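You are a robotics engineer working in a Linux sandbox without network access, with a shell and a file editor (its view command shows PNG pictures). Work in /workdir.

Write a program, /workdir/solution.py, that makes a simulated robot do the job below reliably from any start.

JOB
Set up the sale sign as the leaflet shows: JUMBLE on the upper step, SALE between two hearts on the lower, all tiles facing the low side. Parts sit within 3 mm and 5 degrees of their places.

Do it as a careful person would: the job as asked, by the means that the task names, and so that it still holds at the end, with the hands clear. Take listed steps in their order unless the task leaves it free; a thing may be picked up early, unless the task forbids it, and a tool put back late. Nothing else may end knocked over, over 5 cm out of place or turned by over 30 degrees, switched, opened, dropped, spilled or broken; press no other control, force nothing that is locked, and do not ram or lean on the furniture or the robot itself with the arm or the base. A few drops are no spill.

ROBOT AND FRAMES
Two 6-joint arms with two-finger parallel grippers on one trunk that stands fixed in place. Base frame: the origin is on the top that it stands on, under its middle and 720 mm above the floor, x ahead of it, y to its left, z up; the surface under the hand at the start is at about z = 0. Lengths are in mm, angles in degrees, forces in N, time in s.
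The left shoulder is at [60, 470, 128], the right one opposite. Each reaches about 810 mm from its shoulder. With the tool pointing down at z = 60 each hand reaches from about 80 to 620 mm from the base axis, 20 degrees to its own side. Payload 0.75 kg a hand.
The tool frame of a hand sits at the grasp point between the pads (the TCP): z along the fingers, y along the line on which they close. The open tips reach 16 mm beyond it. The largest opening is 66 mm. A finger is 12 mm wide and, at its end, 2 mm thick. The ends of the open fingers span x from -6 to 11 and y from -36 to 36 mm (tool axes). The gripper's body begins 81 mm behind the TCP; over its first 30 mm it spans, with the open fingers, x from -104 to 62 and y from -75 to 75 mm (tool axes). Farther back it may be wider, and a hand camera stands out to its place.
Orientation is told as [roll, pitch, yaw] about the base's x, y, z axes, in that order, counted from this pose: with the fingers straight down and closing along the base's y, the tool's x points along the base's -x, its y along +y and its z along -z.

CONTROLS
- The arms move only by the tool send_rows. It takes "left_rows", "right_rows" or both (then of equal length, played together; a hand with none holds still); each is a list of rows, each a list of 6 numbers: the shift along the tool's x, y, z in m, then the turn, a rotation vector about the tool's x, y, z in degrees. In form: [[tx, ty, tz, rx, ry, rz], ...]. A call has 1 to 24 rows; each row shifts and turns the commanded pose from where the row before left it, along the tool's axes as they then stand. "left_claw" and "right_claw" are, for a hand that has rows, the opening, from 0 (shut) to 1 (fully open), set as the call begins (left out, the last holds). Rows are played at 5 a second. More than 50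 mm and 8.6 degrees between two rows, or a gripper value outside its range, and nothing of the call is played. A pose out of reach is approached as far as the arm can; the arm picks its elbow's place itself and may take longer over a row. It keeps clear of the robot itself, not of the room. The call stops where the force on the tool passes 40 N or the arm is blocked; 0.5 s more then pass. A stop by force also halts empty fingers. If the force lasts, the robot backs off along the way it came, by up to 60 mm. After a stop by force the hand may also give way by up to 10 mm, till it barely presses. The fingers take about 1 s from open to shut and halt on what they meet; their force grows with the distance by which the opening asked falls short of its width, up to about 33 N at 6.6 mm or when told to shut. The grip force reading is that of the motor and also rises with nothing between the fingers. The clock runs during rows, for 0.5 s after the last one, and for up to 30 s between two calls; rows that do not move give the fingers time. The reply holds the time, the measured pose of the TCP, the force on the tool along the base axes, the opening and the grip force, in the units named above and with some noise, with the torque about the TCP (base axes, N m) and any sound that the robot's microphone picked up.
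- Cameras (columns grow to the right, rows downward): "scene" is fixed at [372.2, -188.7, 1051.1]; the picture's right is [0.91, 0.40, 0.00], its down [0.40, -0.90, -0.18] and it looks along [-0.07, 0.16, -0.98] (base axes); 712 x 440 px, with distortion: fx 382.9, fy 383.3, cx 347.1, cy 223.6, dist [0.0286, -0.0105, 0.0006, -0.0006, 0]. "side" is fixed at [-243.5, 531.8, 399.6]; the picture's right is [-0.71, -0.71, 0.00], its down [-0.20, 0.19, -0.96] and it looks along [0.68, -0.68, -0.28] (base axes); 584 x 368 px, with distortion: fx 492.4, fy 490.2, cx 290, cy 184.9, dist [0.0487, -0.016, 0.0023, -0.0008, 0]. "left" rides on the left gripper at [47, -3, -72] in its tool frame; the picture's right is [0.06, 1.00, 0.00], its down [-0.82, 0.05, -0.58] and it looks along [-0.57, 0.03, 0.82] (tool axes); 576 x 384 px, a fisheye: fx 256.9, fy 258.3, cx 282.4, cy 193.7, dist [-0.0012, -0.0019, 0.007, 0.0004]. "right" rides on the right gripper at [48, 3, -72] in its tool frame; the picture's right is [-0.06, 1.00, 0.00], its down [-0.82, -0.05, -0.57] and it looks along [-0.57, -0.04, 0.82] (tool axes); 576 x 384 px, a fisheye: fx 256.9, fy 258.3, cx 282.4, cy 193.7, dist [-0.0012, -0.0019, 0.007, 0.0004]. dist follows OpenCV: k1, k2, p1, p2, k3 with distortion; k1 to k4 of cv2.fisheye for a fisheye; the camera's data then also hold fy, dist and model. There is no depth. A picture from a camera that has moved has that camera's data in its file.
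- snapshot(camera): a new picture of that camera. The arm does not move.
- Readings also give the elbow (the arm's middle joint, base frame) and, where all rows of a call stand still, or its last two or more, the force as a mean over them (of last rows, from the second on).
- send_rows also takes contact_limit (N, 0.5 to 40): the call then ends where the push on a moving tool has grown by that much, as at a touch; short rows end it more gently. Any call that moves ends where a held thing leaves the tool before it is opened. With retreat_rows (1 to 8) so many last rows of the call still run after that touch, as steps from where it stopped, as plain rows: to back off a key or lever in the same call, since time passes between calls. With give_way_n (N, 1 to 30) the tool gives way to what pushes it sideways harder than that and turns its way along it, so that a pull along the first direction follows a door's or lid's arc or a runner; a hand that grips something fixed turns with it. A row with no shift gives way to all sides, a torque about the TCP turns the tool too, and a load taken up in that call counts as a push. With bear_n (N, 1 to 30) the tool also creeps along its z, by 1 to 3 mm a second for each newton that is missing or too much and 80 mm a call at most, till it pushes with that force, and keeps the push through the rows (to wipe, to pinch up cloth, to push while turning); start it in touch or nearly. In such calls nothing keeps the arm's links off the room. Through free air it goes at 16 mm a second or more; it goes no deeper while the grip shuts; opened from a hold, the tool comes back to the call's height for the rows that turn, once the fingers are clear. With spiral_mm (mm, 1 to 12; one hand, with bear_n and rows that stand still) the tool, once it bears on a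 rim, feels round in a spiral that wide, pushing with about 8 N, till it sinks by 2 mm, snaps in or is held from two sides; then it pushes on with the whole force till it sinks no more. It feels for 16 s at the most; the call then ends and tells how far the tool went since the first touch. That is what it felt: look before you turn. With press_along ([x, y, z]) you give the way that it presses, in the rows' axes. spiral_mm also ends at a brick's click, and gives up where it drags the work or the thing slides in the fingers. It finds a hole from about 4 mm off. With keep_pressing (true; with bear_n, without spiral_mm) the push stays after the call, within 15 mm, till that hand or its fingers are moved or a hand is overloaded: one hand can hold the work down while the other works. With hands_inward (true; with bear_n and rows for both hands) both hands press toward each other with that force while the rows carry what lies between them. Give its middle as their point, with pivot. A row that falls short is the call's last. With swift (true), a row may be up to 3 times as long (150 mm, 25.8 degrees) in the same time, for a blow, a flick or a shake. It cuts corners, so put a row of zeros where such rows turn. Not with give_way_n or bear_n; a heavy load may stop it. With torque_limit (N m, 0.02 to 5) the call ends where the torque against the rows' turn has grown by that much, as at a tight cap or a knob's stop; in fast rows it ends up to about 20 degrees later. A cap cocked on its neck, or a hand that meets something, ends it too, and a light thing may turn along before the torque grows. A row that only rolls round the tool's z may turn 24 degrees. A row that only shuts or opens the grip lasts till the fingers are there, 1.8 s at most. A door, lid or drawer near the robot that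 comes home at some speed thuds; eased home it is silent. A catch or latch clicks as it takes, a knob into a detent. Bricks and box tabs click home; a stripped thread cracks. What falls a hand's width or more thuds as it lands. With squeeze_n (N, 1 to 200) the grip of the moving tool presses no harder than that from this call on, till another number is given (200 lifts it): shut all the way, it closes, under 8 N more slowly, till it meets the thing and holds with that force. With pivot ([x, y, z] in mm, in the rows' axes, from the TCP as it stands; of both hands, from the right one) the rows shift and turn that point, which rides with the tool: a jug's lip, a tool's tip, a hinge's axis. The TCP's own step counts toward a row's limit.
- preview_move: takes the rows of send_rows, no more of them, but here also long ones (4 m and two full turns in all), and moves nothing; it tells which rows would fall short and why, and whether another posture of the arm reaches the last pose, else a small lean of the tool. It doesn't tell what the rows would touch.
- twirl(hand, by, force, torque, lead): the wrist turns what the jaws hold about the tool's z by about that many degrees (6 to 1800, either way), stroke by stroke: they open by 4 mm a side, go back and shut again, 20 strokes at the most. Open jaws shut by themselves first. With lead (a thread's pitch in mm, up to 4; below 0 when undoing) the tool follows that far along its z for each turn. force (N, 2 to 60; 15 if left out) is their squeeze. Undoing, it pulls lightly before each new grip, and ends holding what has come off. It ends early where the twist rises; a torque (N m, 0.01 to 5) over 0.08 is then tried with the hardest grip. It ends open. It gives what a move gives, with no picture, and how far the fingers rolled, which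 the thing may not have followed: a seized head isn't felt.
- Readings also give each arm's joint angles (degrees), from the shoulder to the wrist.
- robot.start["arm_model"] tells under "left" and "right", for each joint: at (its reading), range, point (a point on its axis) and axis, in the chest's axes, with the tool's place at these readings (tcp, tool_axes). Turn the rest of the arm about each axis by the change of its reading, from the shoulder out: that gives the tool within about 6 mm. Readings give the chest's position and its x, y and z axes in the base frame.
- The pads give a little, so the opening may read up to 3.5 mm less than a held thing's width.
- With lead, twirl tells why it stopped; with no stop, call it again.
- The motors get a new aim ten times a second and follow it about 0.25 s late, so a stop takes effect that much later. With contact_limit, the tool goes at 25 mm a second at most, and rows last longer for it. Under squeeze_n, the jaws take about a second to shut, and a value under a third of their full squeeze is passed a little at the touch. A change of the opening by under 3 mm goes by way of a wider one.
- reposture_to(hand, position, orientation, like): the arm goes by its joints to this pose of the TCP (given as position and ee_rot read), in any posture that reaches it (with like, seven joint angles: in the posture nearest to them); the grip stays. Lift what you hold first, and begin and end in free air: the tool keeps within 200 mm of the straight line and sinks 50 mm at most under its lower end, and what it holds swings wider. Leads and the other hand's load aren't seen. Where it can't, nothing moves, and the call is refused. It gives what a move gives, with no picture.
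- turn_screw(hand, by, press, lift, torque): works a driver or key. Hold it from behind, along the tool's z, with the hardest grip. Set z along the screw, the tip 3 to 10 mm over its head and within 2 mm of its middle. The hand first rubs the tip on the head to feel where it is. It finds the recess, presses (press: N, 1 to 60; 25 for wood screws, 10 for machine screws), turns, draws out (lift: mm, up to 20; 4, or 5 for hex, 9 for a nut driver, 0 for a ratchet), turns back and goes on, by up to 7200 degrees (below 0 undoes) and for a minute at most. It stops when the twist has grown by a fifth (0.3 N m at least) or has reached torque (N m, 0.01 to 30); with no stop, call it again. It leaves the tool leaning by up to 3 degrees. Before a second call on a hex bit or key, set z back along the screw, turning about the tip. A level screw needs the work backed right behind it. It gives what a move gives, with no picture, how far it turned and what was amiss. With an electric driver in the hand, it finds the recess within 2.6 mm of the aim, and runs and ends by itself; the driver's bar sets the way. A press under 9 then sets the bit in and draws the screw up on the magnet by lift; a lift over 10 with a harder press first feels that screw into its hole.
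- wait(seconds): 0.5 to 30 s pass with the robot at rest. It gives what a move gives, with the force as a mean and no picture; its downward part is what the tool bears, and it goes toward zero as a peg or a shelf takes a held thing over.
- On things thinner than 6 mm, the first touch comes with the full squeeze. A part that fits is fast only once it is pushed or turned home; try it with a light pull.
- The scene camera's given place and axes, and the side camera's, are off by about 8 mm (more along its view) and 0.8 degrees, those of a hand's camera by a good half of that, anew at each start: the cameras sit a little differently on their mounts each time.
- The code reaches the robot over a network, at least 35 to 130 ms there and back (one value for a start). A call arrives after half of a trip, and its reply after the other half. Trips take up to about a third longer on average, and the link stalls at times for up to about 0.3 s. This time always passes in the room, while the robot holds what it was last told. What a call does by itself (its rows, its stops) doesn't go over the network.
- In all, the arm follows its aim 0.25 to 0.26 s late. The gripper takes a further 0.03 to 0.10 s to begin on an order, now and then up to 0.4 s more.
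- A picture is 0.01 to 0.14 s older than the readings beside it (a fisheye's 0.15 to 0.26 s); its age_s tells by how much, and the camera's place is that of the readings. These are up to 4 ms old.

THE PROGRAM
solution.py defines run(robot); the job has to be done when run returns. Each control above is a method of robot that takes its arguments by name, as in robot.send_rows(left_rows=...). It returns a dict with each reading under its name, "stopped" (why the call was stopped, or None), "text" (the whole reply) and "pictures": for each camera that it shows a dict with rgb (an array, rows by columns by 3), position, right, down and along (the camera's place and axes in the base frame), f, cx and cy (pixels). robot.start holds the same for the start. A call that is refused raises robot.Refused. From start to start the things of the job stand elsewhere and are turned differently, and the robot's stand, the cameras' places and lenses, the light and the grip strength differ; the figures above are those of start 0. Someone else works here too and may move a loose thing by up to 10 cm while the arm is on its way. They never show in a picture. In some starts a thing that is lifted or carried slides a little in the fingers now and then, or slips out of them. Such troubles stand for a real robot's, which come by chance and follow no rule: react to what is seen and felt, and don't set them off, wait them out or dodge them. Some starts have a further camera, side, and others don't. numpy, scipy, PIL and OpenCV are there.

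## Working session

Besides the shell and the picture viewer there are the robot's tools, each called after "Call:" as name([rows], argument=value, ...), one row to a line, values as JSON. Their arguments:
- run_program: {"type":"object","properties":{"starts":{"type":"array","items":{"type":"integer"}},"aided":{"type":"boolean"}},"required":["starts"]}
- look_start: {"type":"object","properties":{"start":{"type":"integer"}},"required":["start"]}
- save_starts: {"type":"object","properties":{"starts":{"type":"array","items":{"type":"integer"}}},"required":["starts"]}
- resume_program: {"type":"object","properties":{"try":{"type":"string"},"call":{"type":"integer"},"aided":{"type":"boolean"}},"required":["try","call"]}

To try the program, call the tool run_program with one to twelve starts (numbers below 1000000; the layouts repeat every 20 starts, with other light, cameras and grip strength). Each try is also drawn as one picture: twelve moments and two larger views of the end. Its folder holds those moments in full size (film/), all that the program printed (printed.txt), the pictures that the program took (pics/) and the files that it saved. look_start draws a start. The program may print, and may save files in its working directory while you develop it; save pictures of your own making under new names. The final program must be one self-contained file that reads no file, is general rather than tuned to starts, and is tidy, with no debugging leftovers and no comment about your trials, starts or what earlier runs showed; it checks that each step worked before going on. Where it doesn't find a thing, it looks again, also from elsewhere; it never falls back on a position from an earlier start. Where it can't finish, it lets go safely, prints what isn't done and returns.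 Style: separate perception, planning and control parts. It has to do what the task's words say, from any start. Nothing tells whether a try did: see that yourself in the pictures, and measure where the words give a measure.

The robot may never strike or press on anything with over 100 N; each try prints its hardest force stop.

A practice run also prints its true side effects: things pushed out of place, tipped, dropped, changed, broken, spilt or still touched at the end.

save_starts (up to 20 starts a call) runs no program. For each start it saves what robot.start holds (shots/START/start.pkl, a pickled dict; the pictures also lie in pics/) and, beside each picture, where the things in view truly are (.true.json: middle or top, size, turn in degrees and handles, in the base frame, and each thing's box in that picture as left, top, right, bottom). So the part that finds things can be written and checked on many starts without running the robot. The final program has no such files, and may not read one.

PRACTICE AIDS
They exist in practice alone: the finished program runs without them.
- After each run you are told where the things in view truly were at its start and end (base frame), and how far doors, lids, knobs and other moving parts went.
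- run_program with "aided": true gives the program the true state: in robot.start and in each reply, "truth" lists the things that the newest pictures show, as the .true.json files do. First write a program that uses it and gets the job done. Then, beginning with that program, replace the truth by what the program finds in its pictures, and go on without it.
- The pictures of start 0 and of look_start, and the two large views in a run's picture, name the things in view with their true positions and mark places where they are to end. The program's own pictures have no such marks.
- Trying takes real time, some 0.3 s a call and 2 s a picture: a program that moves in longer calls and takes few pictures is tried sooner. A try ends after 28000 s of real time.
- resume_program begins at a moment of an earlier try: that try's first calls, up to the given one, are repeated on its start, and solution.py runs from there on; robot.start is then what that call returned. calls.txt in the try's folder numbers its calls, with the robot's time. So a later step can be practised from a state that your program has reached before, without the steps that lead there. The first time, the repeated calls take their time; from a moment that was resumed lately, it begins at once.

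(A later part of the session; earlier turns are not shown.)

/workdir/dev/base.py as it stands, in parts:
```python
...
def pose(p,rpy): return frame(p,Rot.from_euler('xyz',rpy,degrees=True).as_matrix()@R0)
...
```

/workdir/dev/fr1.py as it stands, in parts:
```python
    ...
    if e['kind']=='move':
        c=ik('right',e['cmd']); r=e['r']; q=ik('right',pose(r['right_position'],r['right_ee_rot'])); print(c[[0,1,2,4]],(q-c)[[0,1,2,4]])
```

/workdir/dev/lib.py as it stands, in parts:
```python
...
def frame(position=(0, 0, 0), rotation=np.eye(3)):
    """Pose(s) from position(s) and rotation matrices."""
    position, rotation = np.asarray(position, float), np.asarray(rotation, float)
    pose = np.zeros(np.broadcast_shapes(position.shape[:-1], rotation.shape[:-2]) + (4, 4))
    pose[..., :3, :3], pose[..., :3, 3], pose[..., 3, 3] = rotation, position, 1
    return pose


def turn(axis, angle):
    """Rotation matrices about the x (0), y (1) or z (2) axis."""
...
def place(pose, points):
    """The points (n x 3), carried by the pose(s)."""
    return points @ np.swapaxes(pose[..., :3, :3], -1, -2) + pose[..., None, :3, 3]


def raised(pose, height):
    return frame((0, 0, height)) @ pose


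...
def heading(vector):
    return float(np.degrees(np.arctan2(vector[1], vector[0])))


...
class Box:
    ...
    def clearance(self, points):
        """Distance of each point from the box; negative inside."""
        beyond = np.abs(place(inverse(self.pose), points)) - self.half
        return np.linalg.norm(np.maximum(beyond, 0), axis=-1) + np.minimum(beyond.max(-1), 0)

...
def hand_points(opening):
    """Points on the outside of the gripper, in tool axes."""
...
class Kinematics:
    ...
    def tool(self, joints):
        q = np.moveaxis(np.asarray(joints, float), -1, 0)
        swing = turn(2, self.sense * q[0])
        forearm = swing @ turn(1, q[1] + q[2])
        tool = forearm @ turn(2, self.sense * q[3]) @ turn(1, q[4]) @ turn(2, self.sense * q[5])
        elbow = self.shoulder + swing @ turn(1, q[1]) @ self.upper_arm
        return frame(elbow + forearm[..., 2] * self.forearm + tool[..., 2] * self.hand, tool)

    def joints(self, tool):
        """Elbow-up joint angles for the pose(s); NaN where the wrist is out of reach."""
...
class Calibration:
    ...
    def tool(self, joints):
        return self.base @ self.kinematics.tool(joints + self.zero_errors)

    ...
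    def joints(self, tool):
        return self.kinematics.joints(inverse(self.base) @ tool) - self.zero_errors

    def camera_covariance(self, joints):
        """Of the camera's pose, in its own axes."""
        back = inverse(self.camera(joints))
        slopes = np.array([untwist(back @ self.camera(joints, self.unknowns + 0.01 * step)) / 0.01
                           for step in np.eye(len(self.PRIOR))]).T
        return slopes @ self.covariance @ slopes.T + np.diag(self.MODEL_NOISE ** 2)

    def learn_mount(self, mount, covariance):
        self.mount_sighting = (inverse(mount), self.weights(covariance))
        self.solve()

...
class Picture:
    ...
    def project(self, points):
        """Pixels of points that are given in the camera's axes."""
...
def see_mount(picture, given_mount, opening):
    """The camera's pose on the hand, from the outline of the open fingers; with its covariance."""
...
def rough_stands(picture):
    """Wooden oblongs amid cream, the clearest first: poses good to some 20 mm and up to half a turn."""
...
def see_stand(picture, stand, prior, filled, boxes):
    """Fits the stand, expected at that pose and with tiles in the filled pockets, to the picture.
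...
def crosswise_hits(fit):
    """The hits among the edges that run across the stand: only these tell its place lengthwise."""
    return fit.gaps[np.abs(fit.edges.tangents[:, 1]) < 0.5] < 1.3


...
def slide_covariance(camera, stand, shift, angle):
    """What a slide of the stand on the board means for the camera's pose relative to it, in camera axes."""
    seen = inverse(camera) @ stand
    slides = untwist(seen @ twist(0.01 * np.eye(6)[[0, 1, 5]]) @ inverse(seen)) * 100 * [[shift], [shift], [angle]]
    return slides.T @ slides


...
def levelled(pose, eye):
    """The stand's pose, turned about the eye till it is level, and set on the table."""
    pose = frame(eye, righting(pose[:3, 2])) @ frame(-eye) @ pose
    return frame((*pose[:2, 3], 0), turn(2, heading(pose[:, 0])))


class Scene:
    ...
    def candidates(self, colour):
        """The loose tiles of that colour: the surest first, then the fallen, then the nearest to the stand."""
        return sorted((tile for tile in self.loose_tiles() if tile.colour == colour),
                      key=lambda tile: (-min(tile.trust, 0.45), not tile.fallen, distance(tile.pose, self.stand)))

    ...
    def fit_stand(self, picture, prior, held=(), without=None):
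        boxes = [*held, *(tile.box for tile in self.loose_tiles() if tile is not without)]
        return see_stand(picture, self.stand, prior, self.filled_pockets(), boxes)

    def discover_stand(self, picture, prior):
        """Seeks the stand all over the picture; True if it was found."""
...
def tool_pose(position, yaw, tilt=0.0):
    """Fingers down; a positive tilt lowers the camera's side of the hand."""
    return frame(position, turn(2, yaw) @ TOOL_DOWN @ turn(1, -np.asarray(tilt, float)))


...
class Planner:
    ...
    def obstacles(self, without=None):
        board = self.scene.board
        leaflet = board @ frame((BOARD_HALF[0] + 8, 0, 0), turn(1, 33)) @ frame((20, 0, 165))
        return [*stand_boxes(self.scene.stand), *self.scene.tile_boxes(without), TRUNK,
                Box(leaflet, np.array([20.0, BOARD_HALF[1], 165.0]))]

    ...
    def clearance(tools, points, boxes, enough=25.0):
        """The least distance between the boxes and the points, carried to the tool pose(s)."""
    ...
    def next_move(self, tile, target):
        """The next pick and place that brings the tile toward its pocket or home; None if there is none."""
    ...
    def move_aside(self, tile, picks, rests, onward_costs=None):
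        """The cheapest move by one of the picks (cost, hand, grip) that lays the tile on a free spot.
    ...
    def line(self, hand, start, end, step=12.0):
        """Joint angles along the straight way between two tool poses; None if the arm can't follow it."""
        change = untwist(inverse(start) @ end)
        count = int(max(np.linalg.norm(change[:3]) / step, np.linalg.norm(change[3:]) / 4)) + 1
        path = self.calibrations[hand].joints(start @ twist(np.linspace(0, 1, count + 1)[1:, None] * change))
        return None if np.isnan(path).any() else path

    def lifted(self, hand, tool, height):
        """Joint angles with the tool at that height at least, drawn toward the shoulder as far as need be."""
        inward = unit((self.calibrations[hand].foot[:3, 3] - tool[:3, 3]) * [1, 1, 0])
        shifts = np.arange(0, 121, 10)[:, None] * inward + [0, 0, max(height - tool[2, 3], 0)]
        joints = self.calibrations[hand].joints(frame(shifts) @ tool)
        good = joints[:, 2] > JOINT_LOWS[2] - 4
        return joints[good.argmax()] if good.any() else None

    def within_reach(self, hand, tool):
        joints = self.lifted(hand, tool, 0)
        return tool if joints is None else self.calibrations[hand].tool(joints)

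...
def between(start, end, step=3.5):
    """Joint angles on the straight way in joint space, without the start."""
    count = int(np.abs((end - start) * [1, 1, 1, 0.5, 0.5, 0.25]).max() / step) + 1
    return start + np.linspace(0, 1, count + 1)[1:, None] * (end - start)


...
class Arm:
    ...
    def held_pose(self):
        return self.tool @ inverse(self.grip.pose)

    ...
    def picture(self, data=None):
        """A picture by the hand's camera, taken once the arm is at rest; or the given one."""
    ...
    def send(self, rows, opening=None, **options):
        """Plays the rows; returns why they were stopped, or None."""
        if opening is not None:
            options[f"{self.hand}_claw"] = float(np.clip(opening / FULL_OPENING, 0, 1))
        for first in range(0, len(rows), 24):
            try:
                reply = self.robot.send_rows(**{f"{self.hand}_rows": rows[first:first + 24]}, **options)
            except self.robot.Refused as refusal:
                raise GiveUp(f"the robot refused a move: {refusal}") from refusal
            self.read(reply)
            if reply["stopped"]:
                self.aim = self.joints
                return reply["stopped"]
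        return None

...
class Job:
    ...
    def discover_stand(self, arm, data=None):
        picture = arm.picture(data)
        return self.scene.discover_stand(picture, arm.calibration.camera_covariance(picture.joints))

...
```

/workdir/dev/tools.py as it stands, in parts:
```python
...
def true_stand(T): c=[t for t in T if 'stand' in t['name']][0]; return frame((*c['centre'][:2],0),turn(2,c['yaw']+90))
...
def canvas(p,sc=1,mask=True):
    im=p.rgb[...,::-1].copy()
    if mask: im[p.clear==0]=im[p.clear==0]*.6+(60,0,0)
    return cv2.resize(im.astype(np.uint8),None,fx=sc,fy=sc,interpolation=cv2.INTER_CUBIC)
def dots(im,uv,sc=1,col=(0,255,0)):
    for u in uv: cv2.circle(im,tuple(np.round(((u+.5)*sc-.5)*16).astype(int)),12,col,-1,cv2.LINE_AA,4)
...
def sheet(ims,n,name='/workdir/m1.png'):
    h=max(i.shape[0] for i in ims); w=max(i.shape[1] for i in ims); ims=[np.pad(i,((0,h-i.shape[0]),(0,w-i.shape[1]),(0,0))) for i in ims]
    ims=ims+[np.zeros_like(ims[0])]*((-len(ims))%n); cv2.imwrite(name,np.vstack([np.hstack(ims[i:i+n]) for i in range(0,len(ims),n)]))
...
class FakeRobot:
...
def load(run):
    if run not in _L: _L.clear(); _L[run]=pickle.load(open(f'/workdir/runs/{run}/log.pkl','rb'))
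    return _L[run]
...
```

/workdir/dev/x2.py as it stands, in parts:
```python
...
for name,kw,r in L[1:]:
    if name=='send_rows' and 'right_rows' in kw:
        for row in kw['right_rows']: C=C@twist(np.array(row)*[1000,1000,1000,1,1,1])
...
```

```bash
cd /workdir && cat > dev/flt.sh <<'E'
#!/bin/bash
# condensed log of a run: flt.sh 011_start44 [from] [to]
grep -v -E "corner|sits .* True|bearings" /workdir/runs/$1/out.txt | awk -v a=${2:-0} -v b=${3:-99999} '$1>=a && $1<=b' | sed -E 's/ stand [0-9]+\/[0-9]+.*//; s/ size [0-9. ]+//g; s/([0-9])\.[0-9]( |$)/\1\2/g; s/PRINT Mishap//' | grep -v "^ *[0-9]* *held" | awk '{k=$0; sub(/^ *[0-9]+ /,"",k); if(k==p){n++}else{if(n)print "      x"n; n=0; print} p=k}' | cut -c1-140
E
chmod +x dev/flt.sh; dev/flt.sh 011_start44 | head -60; echo; dev/flt.sh 011_start55 | head -30
```

```text
   61 take left red True w18/16 moved 4 0 -5 at 531 106 43 off 0 3 -0
   79 set_down 262 46 42
   95 take right red True w18/16 moved 0 -0 0 at 262 45 41 off -0 -0 -0
   99 FAULT drop red at 313 38 137
  102 : (injected) it left the tool
  105 search red [327.84  33.78 144.62]
  137   add red 254 -1 21 up -1 0 0 q1.00 face 8 top 8
  137   stray red 4 spot 276 -10 9 truth 252 -9 21
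  137   lacking []
  161 take left red True w42/41 moved -1 -0 -0 at 254 -0 21 off 4 1 -0
  175 set_down 260 16 21
  175 : no clear way for the left hand
      x1
  180 FAULT stand believed at 411 -123 not 366 -106
  190 take right orange True w18/16 moved 0 -0 -0 at 400 -417 42 off 0 -0 0
  205 : the stand doesn't show where it was
  209 seek_stand
  211 FAULT drop orange at 394 -82 214
  224   stand 366 -107
  234  while clearing the hands: the tile doesn't show in the fingers
  237 search orange [478.68 -57.33 125.27]
  244   add orange 529 0 21 up -1 0 0 q1.00 face 3 top 3
  244   stray orange 2 spot 532 3 9 truth 527 3 21
  244   add orange 519 -14 37 up 0 0 1 q0.72 face 1 top 1
  244   lacking []
  258 take right orange True w42/40 moved -0 -0 -0 at 530 0 21 off -0 -0 -0
  275 set_down 257 -73 21
  275 : no clear way for the right hand
      x20
  343 take right yellow True w18/16 moved -0 0 -2 at 359 -309 42 off -0 0 0
  347 FAULT drop yellow at 395 -179 160
  350 : (injected) it left the tool
  353 search yellow [ 395.01 -147.24  168.07]
  372   add yellow 207 -237 21 up 1 -0 -0 q1.00 face 7 top 0
  372   stray yellow 4 spot 225 -233 25 truth 214 -246 21
  372   lacking []
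  387 take right yellow True w42/40 moved 0 0 -0 at 208 -237 21 off 1 0 0
  406 set_down 253 -193 42
  415 read_face yellow 11 1
  436 take right yellow True w18/16 moved -0 -0 -0 at 253 -192 42 off -0 -0 -0
  455 set_down 254 -163 33
  482 take left yellow True w18/16 moved 0 -1 -0 at 255 -162 31 off -1 1 0
  502 set_down 254 -163 42
  517 take right yellow True w18/16 moved 0 0 -0 at 253 -163 42 off -0 0 0
  546 take left green True w18/16 moved -0 0 0 at 490 194 41 off 2 0 0
  574 set_down 254 -163 42
  596 take right green True w18/16 moved -0 -0 0 at 253 -164 42 off -1 -1 0
  627 take right blue True w18/16 moved -0 0 -0 at 266 -306 42 off 0 -0 0

   58 take left red True w42/41 moved 4 0 -2 at 529 106 43 off 0 0 -0
   74 set_down 261 36 42
   90 take right red True w18/16 moved -0 -0 -0 at 262 36 41 off 1 0 -0
  108 FAULT stand believed at 453 -131 not 371 -111
  114 take right orange False w18/40 moved -0 0 0 at 398 -416 42 off 
  114 seek_stand
  123   stand 371 -112
  134 take right orange True w18/16 moved 0 -0 0 at 398 -416 42 off -1 0 -0
  138 FAULT drop orange at 440 -276 180
  141 : (injected) it left the tool
  143 search orange [ 443.37 -247.88  182.21]
  168   add orange 458 -267 21 up -1 0 -0 q1.00 face 8 top 8
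  168   stray orange 4 spot 455 -263 9 truth 455 -265 21
  168   lacking []
  187 take right orange True w42/41 moved -1 -0 -0 at 458 -267 22 off -0 1 -0
  205 : the tile did not get down to the board
  209  while clearing the hands: no clear way for the right hand
      x3
  224 search orange [ 276.68 -172.77  157.91]
  224 : no clear way for the right hand
  228 search orange [ 276.68 -172.77  157.91]
  228 : no clear way for the right hand
  232 search orange [ 276.68 -172.77  157.91]
  232 : no clear way for the right hand
  236 search orange [ 276.68 -172.77  157.91]
  236 : no clear way for the right hand
  239 search orange [ 276.68 -172.77  157.91]
  239 : no clear way for the right hand
  243 search orange [ 276.68 -172.77  157.91]
  243 : no clear way for the right hand
```

```bash
cd /workdir/dev && cat > t15.py <<'E'
# state at the last rest before a time: why no route?
from tools import *
def state(run,T):
    L=load(run); t=0
    for i,(name,kw,r) in enumerate(L):
        if r and 't' in r: t=r['t']
        if t>T: break
        if name=='mark:state': st=kw['state']; tt=t
    j=Job(FakeRobot(L[0][2])); sc,arms=pickle.loads(st); j.scene=sc; j.surveyed=True
    for h,(c,q,o,g,ti) in arms.items():
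        a=j.arms[h]; a.calibration,a.joints,a.opening,a.grip=c,q,o,g; a.tile=None if ti is None else sc.tiles[ti]
    j.planner=Planner(sc,{h:a.calibration for h,a in j.arms.items()}); return tt,j
if __name__=='__main__':
  for a in sys.argv[1:]:
    run,T,hand=a.split(':'); t,j=state(run,float(T)); arm=j.arms[hand]; P=j.planner; c=arm.calibration
    print('==',a,t,'joints',arm.joints,'tcp',arm.tool[:3,3],'z',arm.tool[:3,2],'x',arm.tool[:3,0],arm.opening,arm.tile and arm.held_pose[:3,3])
    pts=hand_points(arm.opening); boxes=P.obstacles(arm.tile)
    print('  roundtrip',c.joints(arm.tool),'clear',[(b.pose[:3,3].round(),round(P.clearance(arm.tool,pts,[b]))) for b in boxes if P.clearance(arm.tool,pts,[b])<10])
    for h in (0,125,175,225):
        up=P.lifted(hand,arm.tool,h); l=None if up is None else P.line(hand,arm.tool,c.tool(up))
        print('  ',h,up,None if l is None else P.clearance(c.tool(l),pts,boxes))
E
python t15.py 011_start44:176:left 011_start44:280:right 011_start55:210:right 011_start55:230:right 2>&1 | cut -c1-260; cd ..; dev/flt.sh 011_start49 | head -24
```

```text
== 011_start44:176:left 166.3 joints [64.7  35.06 60.4   1.84 85.17 36.55] tcp [277.57   4.06 112.54] z [ 0.  0. -1.] x [-0.84  0.54 -0.  ] 40.9 [279.35   2.94 103.44]
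  roundtrip [64.7  35.06 60.4   1.84 85.17 36.55] clear []
   0 [64.7  35.06 60.4   1.84 85.17 36.55] 25.0
   125 [64.69 34.82 58.43  1.84 87.38 36.54] 25.0
   175 [64.68 35.22 48.16  1.84 97.25 36.53] 25.0
   225 [ 64.72  35.28  38.31   1.84 107.04  36.56] 25.0
== 011_start44:280:right 279.2 joints [ 72.17   9.39 112.29 -25.    41.97  58.3 ] tcp [245.28 -79.66  75.93] z [ 0.35  0.19 -0.92] x [-0.81 -0.43 -0.4 ] 64.0 None
  roundtrip [ 72.17   9.39 112.29 -25.    41.97  58.3 ] clear []
   0 [ 72.17   9.39 112.29 -25.    41.97  58.3 ] 25.0
   125 [ 72.17   5.2  107.47 -21.94  50.39  53.85] 25.0
   175 [ 72.16   2.35 101.06 -19.9   59.17  50.27] 25.0
   225 [ 72.16   0.99  93.07 -18.58  68.13  47.26] 25.0
== 011_start55:210:right 209.0 joints [ 82.28  18.69 115.63 -57.5   88.6  140.11] tcp [ 264.35 -204.17   98.26] z [ 0.76 -0.48 -0.43] x [-0.36  0.24 -0.9 ] 41.0 [ 273.23 -209.66   78.5 ]
  roundtrip [ 82.28  18.69 115.63 -57.5   88.6  140.11] clear [(array([ 40.,   0., 300.]), 3)]
   0 [ 82.28  18.69 115.63 -57.5   88.6  140.11] 2.6232749191609344
   125 [ 82.27  15.25 114.44 -57.43  91.21 136.29] 2.623274919161048
   175 [ 82.25   9.77 111.02 -57.79  96.23 128.91] 2.623274919160991
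   225 [ 82.23   5.62 106.06 -58.82 101.26 121.26] 2.623274919160991
== 011_start55:230:right 229.2 joints [ 82.67  19.32  84.61 -63.82 116.05 114.67] tcp [ 264.08 -153.36  258.26] z [ 0.72 -0.62 -0.31] x [-0.25  0.19 -0.95] 64.0 None
  roundtrip [ 82.67  19.32  84.61 -63.82 116.05 114.67] clear [(array([ 40.,   0., 300.]), -20)]
   0 [ 82.67  19.32  84.61 -63.82 116.05 114.67] -20.064863820823092
   125 [ 82.67  19.32  84.61 -63.82 116.05 114.67] -20.064863820823092
   175 [ 82.67  19.32  84.61 -63.82 116.05 114.67] -20.064863820823092
   225 [ 82.67  19.32  84.61 -63.82 116.05 114.67] -20.064863820823092
   68 take left red True w42/40 moved -1 0 -1 at 517 64 43 off 0 -0 0
   72 FAULT drop red at 399 12 154
   75 : (injected) it left the tool
   78 search red [370.83   4.14 151.21]
  108   add red 441 20 21 up -1 -0 0 q1.00 face 7 top 7
  108   stray red 4 spot 452 23 9 truth 446 19 21
  108   add purple 431 98 21 up -1 0 0 q0.94 face 0 top 0
  108   lacking []
  125 take left red True w42/40 moved 0 -1 0 at 439 21 20 off -0 -2 0
  140 set_down 254 -50 21
  171 take right red True w42/40 moved -1 0 0 at 255 -50 22 off -0 -0 0
  171 : no clear way for the right hand
  175  while clearing the hands: no clear way for the right hand
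      x3
  198 search red [254  -55.81  25.94]
  230   add red 253 -56 21 up -1 -0 0 q1.00 face 8 top 8
  230   stray red 4 spot 252 -50 9 truth 256 -47 21
  230   lacking []
  256 take right red True w42/40 moved -0 -0 0 at 254 -55 21 off 0 0 0
  256 : no clear way for the right hand
  260  while clearing the hands: no clear way for the right hand
      x3
  282 FAULT stand believed at 386 -122 not 373 -162
  282 search red [252.22 -54.56  23.03]
```

```bash
cd /workdir/dev && cat > t16.py <<'E'
from t15 import *
def why(j,hand,goal,opening):
    arm=j.arms[hand]; P=j.planner; c=arm.calibration; pts=hand_points(max(arm.opening,opening))
    if arm.tile: pts=np.vstack([pts, place(inverse(arm.grip.pose), TILE_POINTS)])
    boxes=P.obstacles(arm.tile); print('  goal',goal[:3,3],'z',goal[:3,2],'q',c.joints(goal),'from',arm.joints)
    for h in (0,125,150,175,225):
        up,down=P.lifted(hand,arm.tool,h),P.lifted(hand,goal,h)
        if up is None or down is None: print(h,'none'); continue
        legs=[P.line(hand,arm.tool,c.tool(up)),between(up,down),P.line(hand,c.tool(down),goal)]
        print('   ',h,[None if l is None else min((round(P.clearance(c.tool(l),pts,[b])),tuple(b.pose[:3,3].round().astype(int).tolist())) for b in boxes) for l in legs])
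for run,T,col,k in(('011_start44',180,'red',0),('011_start44',280,'orange',1)):
    t,j=state(run,T); tile=j.scene.candidates(col)[0]; m=j.planner.next_move(tile,POCKETS[k]); print(run,t,tile.unread,m.hand,m.grip.width,tile.pose[:3,3],None if m.goal is None else m.goal[:3,3])
    why(j,m.hand,raised(tile.pose@m.grip.pose,HOVER),m.grip.opening)
    for h,a in j.arms.items():
        if h!=m.hand: print(' park',h); why(j,h,tool_pose(a.calibration.foot[:3, 3] + [260, 0, 230], 0),0)
t,j=state('011_start49',176); a=j.arms['right']; print(t,a.tool,a.joints,a.tile and a.held_pose); m=j.planner.move_aside(a.tile,[(0,'right',a.grip)],(UPRIGHT,)); tool=m.goal@a.grip.pose
why(j,'right',j.planner.within_reach('right', raised(frame(-25 * tool[:3, 0] * [1, 1, 0]) @ tool, 85)),0)
L=load('011_start55')
for name,kw,r in L:
    if r and 't' in r and 196<r['t']<206 and name=='send_rows': print(r['t'],len(kw['right_rows']),r['right_position'],r['right_joint angles'],r['text'][:r['text'].find('t:')][:300].replace('\n',' '))
E
python t16.py 2>&1 | cut -c1-330
```

```text
011_start44 179.7 False left 42.0 [260.04  16.45  21.  ] [258.65 -43.11  42.  ]
  goal [243.63  26.82  72.59] z [ 0.6  -0.38 -0.71] q [ 80.27  17.51 110.32 -60.77  38.61 -80.75] from [66.22 30.56 72.91  1.12 75.65 38.95]
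    0 [(25, (40, 0, 300)), (-9, (40, 0, 300)), (6, (40, 0, 300))]
    125 [(25, (40, 0, 300)), (-13, (40, 0, 300)), (6, (40, 0, 300))]
    150 [(25, (40, 0, 300)), (-13, (40, 0, 300)), (6, (40, 0, 300))]
    175 [(25, (40, 0, 300)), (-14, (40, 0, 300)), (6, (40, 0, 300))]
    225 [(25, (40, 0, 300)), (-12, (40, 0, 300)), (6, (40, 0, 300))]
 park right
  goal [ 320.1 -470.   230. ] z [ 0.  0. -1.] q [  0.41 -16.23 107.07  -2.53  88.83  -0.23] from [ -0.21 -17.58 107.92  -1.79  89.03  -0.98]
    0 [(25, (40, 0, 300)), (25, (40, 0, 300)), (25, (40, 0, 300))]
    125 [(25, (40, 0, 300)), (25, (40, 0, 300)), (25, (40, 0, 300))]
    150 [(25, (40, 0, 300)), (25, (40, 0, 300)), (25, (40, 0, 300))]
    175 [(25, (40, 0, 300)), (25, (40, 0, 300)), (25, (40, 0, 300))]
    225 [(25, (40, 0, 300)), (25, (40, 0, 300)), (25, (40, 0, 300))]
011_start44 279.2 False right 42.0 [257.21 -73.25  21.  ] [257.54 -73.09  42.  ]
  goal [240.09 -82.41  72.59] z [ 0.62  0.33 -0.71] q [ 80.38   7.49 125.81 -71.46  34.57 -73.31] from [ 72.17   9.39 112.29 -25.    41.97  58.3 ]
    0 [(25, (40, 0, 300)), (3, (40, 0, 300)), (22, (40, 0, 300))]
    125 [(25, (40, 0, 300)), (3, (40, 0, 300)), (22, (40, 0, 300))]
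    150 [(25, (40, 0, 300)), (3, (40, 0, 300)), (22, (40, 0, 300))]
    175 [(25, (40, 0, 300)), (3, (40, 0, 300)), (22, (40, 0, 300))]
    225 [(25, (40, 0, 300)), (1, (40, 0, 300)), (22, (40, 0, 300))]
 park left
  goal [320.1 470.  230. ] z [ 0.  0. -1.] q [  0.41 -21.63 112.07   2.12  90.46   4.78] from [ -0.34 -22.87 112.47   2.7   90.3    4.18]
    0 [(25, (40, 0, 300)), (25, (40, 0, 300)), (25, (40, 0, 300))]
    125 [(25, (40, 0, 300)), (25, (40, 0, 300)), (25, (40, 0, 300))]
    150 [(25, (40, 0, 300)), (25, (40, 0, 300)), (25, (40, 0, 300))]
    175 [(25, (40, 0, 300)), (25, (40, 0, 300)), (25, (40, 0, 300))]
    225 [(25, (40, 0, 300)), (25, (40, 0, 300)), (25, (40, 0, 300))]
175.3 [[  0.57   0.55   0.6  239.58]
 [  0.42  -0.83   0.36 -68.1 ]
 [  0.7    0.04  -0.71  85.43]
 [  0.     0.     0.     1.  ]] [ 79.57  10.72 117.3  -60.79  40.13 -87.93] [[  0.02   0.55  -0.83 256.46]
 [ -0.04  -0.83  -0.55 -57.49]
 [ -1.     0.04   0.01  75.1 ]
 [  0.     0.     0.     1.  ]]
  goal [260.7  -45.94 147.05] z [ 0.59  0.39 -0.71] q [ 76.     7.8  107.46 -47.59  43.03  74.44] from [ 79.57  10.72 117.3  -60.79  40.13 -87.93]
    0 [(18, (40, 0, 300)), (-7, (40, 0, 300)), (25, (40, 0, 300))]
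    125 [(18, (40, 0, 300)), (-6, (40, 0, 300)), (25, (40, 0, 300))]
    150 [(18, (40, 0, 300)), (-6, (40, 0, 300)), (25, (40, 0, 300))]
    175 [(18, (40, 0, 300)), (-6, (40, 0, 300)), (25, (40, 0, 300))]
    225 [(18, (40, 0, 300)), (-6, (40, 0, 300)), (25, (40, 0, 300))]
196.1 2 [268.7, -219.3, 142.3] [80.9, 11.0, 0.0, 117.0, -56.4, 91.3, 133.9] 
196.9 1 [268.3, -222.4, 139.0] [80.9, 10.5, 0.0, 118.3, -56.5, 90.2, 131.9] 
200.1 6 [267.9, -212.2, 202.7] [81.0, 8.5, 0.0, 108.7, -57.4, 101.2, 122.4] 
200.8 1 [256.2, -215.1, 194.5] [83.0, 5.6, 0.0, 112.4, -55.7, 97.8, 127.1] 
203.4 10 [259.9, -215.0, 70.1] [82.4, 20.7, 0.0, 119.8, -55.9, 84.3, 142.8] 
204.1 1 [260.0, -215.8, 77.1] [82.4, 18.5, 0.0, 120.7, -56.0, 83.6, 140.3] 
205.3 3 [262.9, -214.9, 66.8] [82.4, 20.1, 0.0, 121.5, -57.7, 82.0, 145.8] 
```

```bash
cd /workdir && python - <<'E'
import cv2,glob,numpy as np
f=sorted(glob.glob('runs/011_start55/film/*')); print(len(f),f[:3])
a=cv2.imread('start0/pics/000_side.png'); b=cv2.imread([x for x in f if 'side' in x or True][4]); print(a.shape,b.shape)
E
ls runs/011_start55/film
```

```text
12 ['runs/011_start55/film/00_0s.png', 'runs/011_start55/film/01_31s.png', 'runs/011_start55/film/02_66s.png']
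(368, 584, 3) (400, 640, 3)
00_0s.png
01_31s.png
02_66s.png
03_91s.png
04_114s.png
05_166s.png
06_209s.png
07_287s.png
08_355s.png
09_440s.png
10_603s.png
11_651s.png
```

```bash
cd /workdir && python - <<'E'
import cv2,numpy as np
a=cv2.imread('runs/011_start55/film/06_209s.png'); b=cv2.imread('runs/011_start49/film/'+sorted(__import__('os').listdir('runs/011_start49/film'))[5])
cv2.imwrite('m1.png',np.hstack([a,b]))
E
dev/flt.sh 011_start46 | head -34; dev/flt.sh 011_start47 | head -64
```

```text
   59 take left red True w18/16 moved 1 0 -2 at 545 95 42 off 2 6 0
   74 set_down 263 34 42
   88 take right red True w18/16 moved -0 1 0 at 263 35 41 off 0 0 0
  119 take right orange True w18/16 moved 1 1 -0 at 404 -420 41 off 0 -0 0
  134 FAULT drop orange at 391 -47 170
  138 : (injected) it left the tool
  140 search orange [393.81 -49.46 158.28]
  161   add orange 239 -18 21 up 1 0 -0 q1.00 face 8 top 0
  161   stray orange 4 spot 237 -23 9 truth 234 -16 21
  161   lacking []
  181 take right orange True w42/41 moved -0 -0 0 at 240 -17 21 off 0 -1 -0
  201 set_down 261 -25 42
  211 read_face orange 14 2
  230 take right orange True w42/40 moved -0 -0 -0 at 261 -24 41 off -0 1 0
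  249 set_down 259 -115 21
  270 take right orange True w42/40 moved -0 0 -0 at 259 -114 20 off -3 0 -0
  286 : the tile did not get down to the board
  304  while clearing the hands: the tile did not get down to the board
      x3
  355 search orange [289.69  33   58.11]
  396   add orange 300 39 42 up 0 -0 1 q1.00 face 2 top 1
  396   stray orange 4 spot 308 45 9 truth 293 43 42
  396   lacking []
  416 : the fingers did not get round the tile
      x1
  441 take right orange False w18/39 moved 0 0 0 at 300 43 41 off 
      x1
  447 search orange [300.66  43.33  41.49]
  484   add orange 299 50 42 up -0 0 1 q1.00 face 2 top 1
  484   stray orange 4 spot 298 48 9 truth 291 54 42
  484   lacking []
  484 FAULT orange believed at 226 64 not 298 50
  502   add orange 299 50 41 up -0 0 1 q0.89 face 1 top 1
  502 take right orange False w18/39 moved 0 -0 0 at 226 64 40 off 
   58 take left red True w18/17 moved 1 -1 0 at 518 125 43 off -0 1 -0
   75 set_down 272 257 42
   84 take left red True w18/17 moved 0 -1 -0 at 270 255 43 off -1 -0 0
  102 FAULT teal believed at 368 187 not 367 145
  113 take right orange True w18/17 moved 0 0 -0 at 383 -426 42 off -1 0 -0
  150 : the stand doesn't show where it was
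  155 seek_stand
  162   stand 370 -73
  181 set_down 259 -42 42
  181 : no clear way for the right hand
      x1
  185 FAULT orange believed at 215 -53 not 260 -42
  195   add orange 260 -42 41 up -0 0 1 q0.97 face 0 top 0
  195 take right orange False w18/40 moved -0 0 -0 at 215 -53 42 off 
  207   add orange 261 5 42 up 0 0 1 q0.99 face 2 top 2
  207 read_face orange 0 0
  218 take right orange False w42/64 moved 0 0 0 at 261 5 42 off 
  226 read_face orange 2 0
  235   add orange 260 4 41 up -0 0 1 q0.99 face 1 top 1
  235 read_face orange 2 0
  246 take right orange False w42/64 moved -0 -0 0 at 260 4 41 off 
  258 take right orange True w18/17 moved -0 0 0 at 259 -42 41 off 1 -0 -0
  260 FAULT drop orange at 258 -41 149
  263 : (injected) it left the tool
  265 search orange [259  -42.12 163.77]
  287   stray orange 4 spot 278 -44 9 truth 256 -36 42
  287   add orange 260 -42 40 up -0 0 1 q0.80 face 0 top 0
  287   lacking []
  293   add orange 261 5 41 up 0 0 1 q0.99 face 2 top 2
  293 read_face orange 0 0
  304 take right orange False w18/40 moved 0 0 -0 at 261 5 41 off 
  304 search orange [261.83   5.68  41.67]
  329   stray orange 4 spot 266 -45 9 truth 256 -36 42
  329   add orange 259 -42 42 up -0 0 1 q0.84 face 0 top 0
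  329   lacking []
  335   add orange 262 5 41 up 0 0 1 q1.00 face 2 top 2
  335 read_face orange 0 0
  346   add orange 260 -42 41 up -0 -0 1 q0.84 face 1 top 1
  346 take right orange False w18/40 moved -0 -0 0 at 262 5 41 off 
  355 take right orange True w18/17 moved -0 -0 -1 at 260 -41 41 off -1 0 -0
  366 FAULT drop orange at 394 -5 189
  369 : (injected) it left the tool
  387 set_down 478 -81 42
  395 take right orange True w18/17 moved 0 -0 -0 at 480 -82 42 off 0 -1 -0
  440 : the stand doesn't show where it was
  444 seek_stand
  453   stand 370 -72
  453  while clearing the hands: no clear way for the right hand
  462  while clearing the hands: the tile doesn't show in the fingers
      x2
  480 search orange [269.92 -53.18  32.18]
  503   add orange 285 -28 33 up -0 -1 -0 q1.00 face 3 top 0
  503   stray orange 4 spot 288 -27 9 truth 281 -21 33
  503   lacking []
  523 take right orange True w18/17 moved -0 -0 0 at 285 -28 33 off 0 1 0
  534 set_down 258 -72 33
  547 take left orange False w18/40 moved 0 0 0 at 258 -72 33 off 
  547 search orange [258.12 -72.28  33.  ]
  580   add orange 257 -72 33 up 0 -1 -0 q1.00 face 3 top 2
  580   stray orange 4 spot 270 -88 9 truth 255 -67 33
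  580   lacking []
  589 take left orange False w18/40 moved -0 0 0 at 257 -72 32 off 
  589 search orange [257.94 -72.51  32.69]
  622   add orange 258 -72 33 up 0 -1 -0 q1.00 face 3 top 2
```

View /workdir/m1.png

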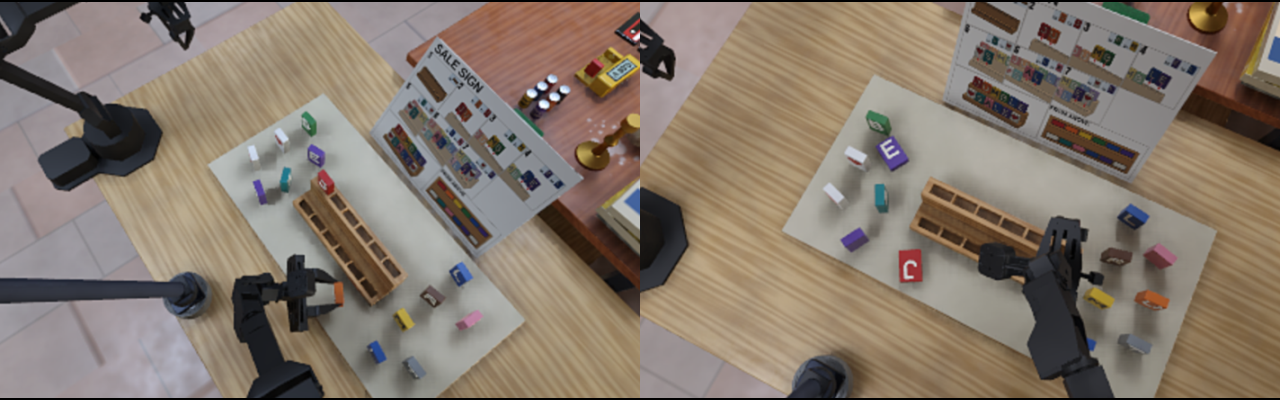

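```bash
cd /workdir/dev && cat > t17.py <<'E'
from tools import *
run=sys.argv[1]; L=load(run); st=L[0][2]; j=Job(FakeRobot(st)); T=true_stand(st['truth']); ims=[]
for arm in j.arms.values():
    d=st['pictures'][arm.hand]; c=arm.calibration; m=see_mount(arm.picture(d),c.given_mount,arm.opening); c.learn_mount(*m)
    p=arm.picture(d); prior=c.camera_covariance(p.joints)
    for rough in rough_stands(p):
        print(arm.hand,'rough',rough[:2,3],heading(rough[:,0]),'true',T[:2,3])
        for k in (-1,0,1):
          for yaw in (0,180):
            r=rough@frame((0,48*k,0),turn(2,yaw)); fit=see_stand(p,r,prior+slide_covariance(p.pose,r,12,2),[],()); s=levelled(p.pose@fit.pose,p.eye)
            print('   ',k,yaw,fit.matched,fit.tried,f'{fit.share:.2f} cross {crosswise_hits(fit).sum()}/{len(crosswise_hits(fit))}',s[:2,3],f'{heading(s[:,0]):.1f}')
    j.scene.discover_stand(p,prior); fit=j.scene.fit_stand(p,prior); im=canvas(p,1.3,False); uv=p.project(place(fit.pose,fit.edges.points)); dots(im,uv[fit.hits],1.3,(255,255,0)); dots(im,uv[~fit.hits],1.3,(0,0,255)); ims.append(im)
sheet(ims,2)
E
python t17.py 011_start47; head -1 ../runs/011_start47/out.txt; grep held ../runs/011_start47/out.txt | head -8
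```

```text
right rough [348. -92.] -3.0000000000000004 true [ 367. -110.]
    -1 0 348 368 0.95 cross 118/118 [ 369.17 -120.35] -2.5
    -1 180 177 373 0.47 cross 41/111 [ 387.35 -153.58] 175.5
    0 0 276 366 0.75 cross 86/121 [371.35 -74.21] -2.4
    0 180 183 369 0.50 cross 34/116 [ 389.75 -120.48] 175.8
    1 0 353 372 0.95 cross 119/119 [ 369.43 -120.02] -2.5
    1 180 189 351 0.54 cross 34/110 [393.   -69.97] 175.7
right rough [ 352. -152.] 0.0 true [ 367. -110.]
    -1 0 292 380 0.77 cross 82/117 [ 367.75 -169.98] -2.3
    -1 180 174 377 0.46 cross 38/117 [ 388.73 -204.88] -180.0
    0 0 348 370 0.94 cross 118/118 [ 369.16 -120.39] -2.5
    0 180 183 372 0.49 cross 30/112 [ 389.15 -150.98] 177.0
    1 0 347 368 0.94 cross 118/118 [ 369.22 -120.26] -2.5
    1 180 178 363 0.49 cross 31/113 [391.8  -99.24] 175.8
right rough [352. -32.] -3.0000000000000004 true [ 367. -110.]
    -1 0 350 371 0.94 cross 118/118 [ 369.31 -120.15] -2.5
    -1 180 187 345 0.54 cross 30/103 [391.09 -87.96] 175.3
    0 0 352 373 0.94 cross 120/120 [ 369.4  -119.97] -2.5
    0 180 190 360 0.53 cross 29/113 [393.18 -76.64] 175.0
    1 0 213 362 0.59 cross 57/119 [372.14 -56.29] -4.0
    1 180 166 336 0.49 cross 31/105 [396.05 -36.94] 174.1
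left rough [384. -84.] 3.0000000000000004 true [ 367. -110.]
    -1 0 238 260 0.92 cross 89/90 [ 388.95 -105.13] 4.0
    -1 180 141 253 0.56 cross 33/85 [ 426.78 -108.01] -176.4
    0 0 236 258 0.91 cross 86/87 [ 388.92 -104.97] 4.0
    0 180 146 318 0.46 cross 39/97 [ 389.92 -105.28] -175.0
    1 0 234 256 0.91 cross 84/85 [ 388.97 -104.76] 4.0
    1 180 128 262 0.49 cross 36/90 [417.93 -67.84] -178.5
left rough [380. -24.] 3.0000000000000004 true [ 367. -110.]
    -1 0 238 260 0.92 cross 87/88 [ 388.9  -104.98] 4.0
    -1 180 142 268 0.53 cross 33/92 [422.77 -88.52] -176.7
    0 0 235 257 0.91 cross 85/86 [ 388.91 -104.78] 4.0
    0 180 125 295 0.42 cross 31/100 [419.25 -34.71] -178.5
    1 0 185 284 0.65 cross 62/95 [387.52 -54.72] 3.7
    1 180 115 321 0.36 cross 38/107 [406.56   6.59] -178.4
left rough [ 388. -144.] 14.999999999999998 true [ 367. -110.]
    -1 0 172 244 0.70 cross 49/80 [ 390.5  -152.93] 4.1
    -1 180 151 307 0.49 cross 48/94 [ 388.39 -109.58] -175.2
    0 0 138 243 0.57 cross 25/82 [ 390.88 -135.8 ] 5.2
    0 180 153 307 0.50 cross 57/94 [ 392.26 -108.48] -175.6
    1 0 237 259 0.92 cross 87/88 [ 388.74 -105.05] 4.0
    1 180 131 302 0.43 cross 42/98 [ 351.67 -111.56] -176.0
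   42 bearings 19 tiles [5, 4] blu:1.0/0.8 yel:1.0/1.9 red:1.0/2.4 pur:0.5/0.0 gre:1.0/2.2 whi:0.8/0.9 tea:1.0/2.8 pur:1.0/1.9 whi:1.0/2.9 pur:0.3/0.7 whi:0.3/0.0 whi:0.3/0.5 pur:0.3/0.0 tea:0.2/0.0 bro:0.8/1.8 gre:0.6/1.3 ora:0.7/0.9 blu:0.7/1.2 pin:0.6/1.2
   68   held 1.1 2.3 0.6 stand 20/20 0.0 0.0 -0.0 local 
   92   held 0.4 1.9 0.4 stand 135/141 -0.1 -0.2 0.0 local -0.2 -0.1 -0.1
   94   held -0.0 0.0 -0.2 stand 136/145 0.0 -0.3 0.1 local 0.1 0.0 0.4
  127   held -0.4 0.2 0.1 stand 55/129 -0.1 -0.3 -0.1 local 
  131   held 2.6 0.7 -11.1 stand 61/140 -0.1 -0.3 -0.1 local 
  140   held 4.8 1.5 -15.8 stand 42/115 -0.1 -0.3 -0.1 local 
  150   held 5.4 2.6 -13.1 stand 21/86 -0.1 -0.3 -0.1 local 
  170   held -0.0 -0.5 -2.0 stand 259/332 -0.4 0.3 0.0 local -0.1 0.4 0.2
```

View /workdir/m1.png

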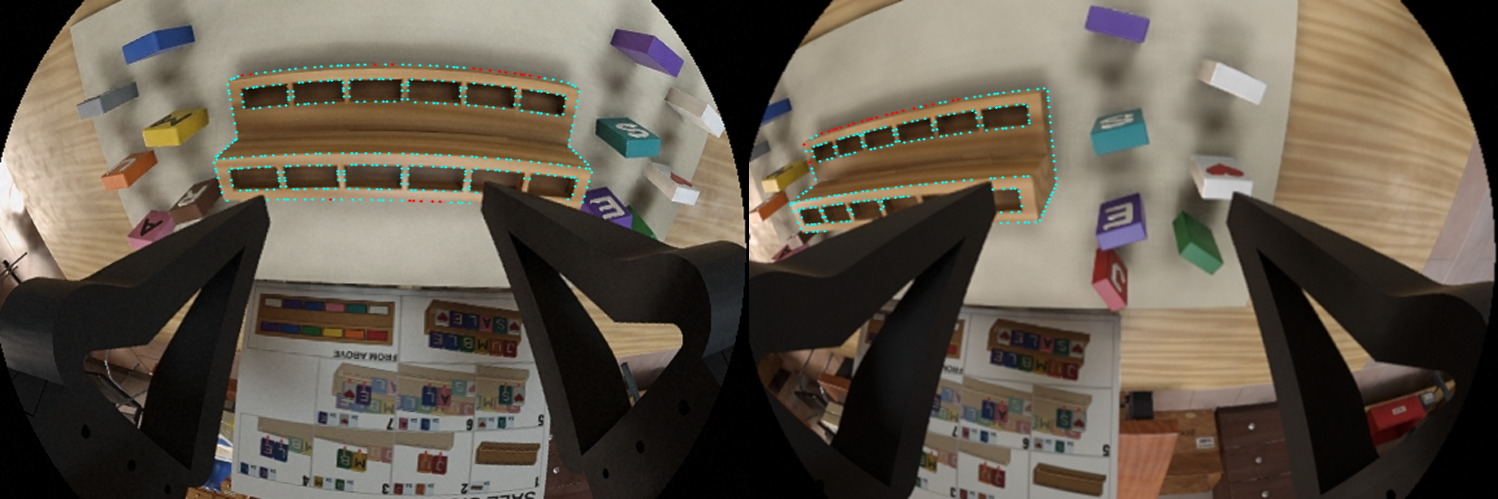

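```bash
cd /workdir/dev; cat > t18.py <<'E'
from t15 import *
for run,T0,T1,hand in(('011_start55',190,210,'right'),('011_start46',272,306,'right'),('011_start53',0,0,'')):
    if not T1:
        T1=[float(l.split()[0]) for l in open(f'/workdir/runs/{run}/out.txt') if 'get down' in l][0]; T0=T1-16; hand='right'; T1+=4
    print(run,*[l.strip()[:60] for l in open(f'/workdir/runs/{run}/out.txt') if T0<=float(l.split()[0] if l.split()[0].isdigit() else -1)<=T1 and 'held' in l],sep='\n  ')
    for T in np.arange(T0,T1,.5):
        try: t,j=state(run,T)
        except: continue
        if T-t<.5:
            for a in j.arms.values():
                if a.tile: print('  ',t,a.hand,'tcp',a.tool[:3,3],'z',a.tool[:3,2],'x',a.tool[:3,0],'tile',a.held_pose[:3,3],'up',a.held_pose[2,:3],'low',place(a.held_pose,TILE_POINTS)[:,2].min().round(),'hand',place(a.tool,hand_points(a.opening))[:,2].min().round())
    for name,kw,r in load(run):
        if r and 't' in r and T0<r['t']<T1 and name=='send_rows':
            h='left' if 'left_rows' in kw else 'right'; print('     ',r['t'],len(kw[h+'_rows']),r[h+'_position'],r[h+'_joint angles'],r[h+'_contact_force'],r['stopped'] or '')
E
python t18.py | cut -c1-200
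```

```text
Traceback (most recent call last):
  File "/workdir/dev/t18.py", line 5, in <module>
    print(run,*[l.strip()[:60] for l in open(f'/workdir/runs/{run}/out.txt') if T0<=float(l.split()[0] if l.split()[0].isdigit() else -1)<=T1 and 'held' in l],sep='\n  ')
                                                                                                          ~~~~~~~~~^^^
IndexError: list index out of range
```

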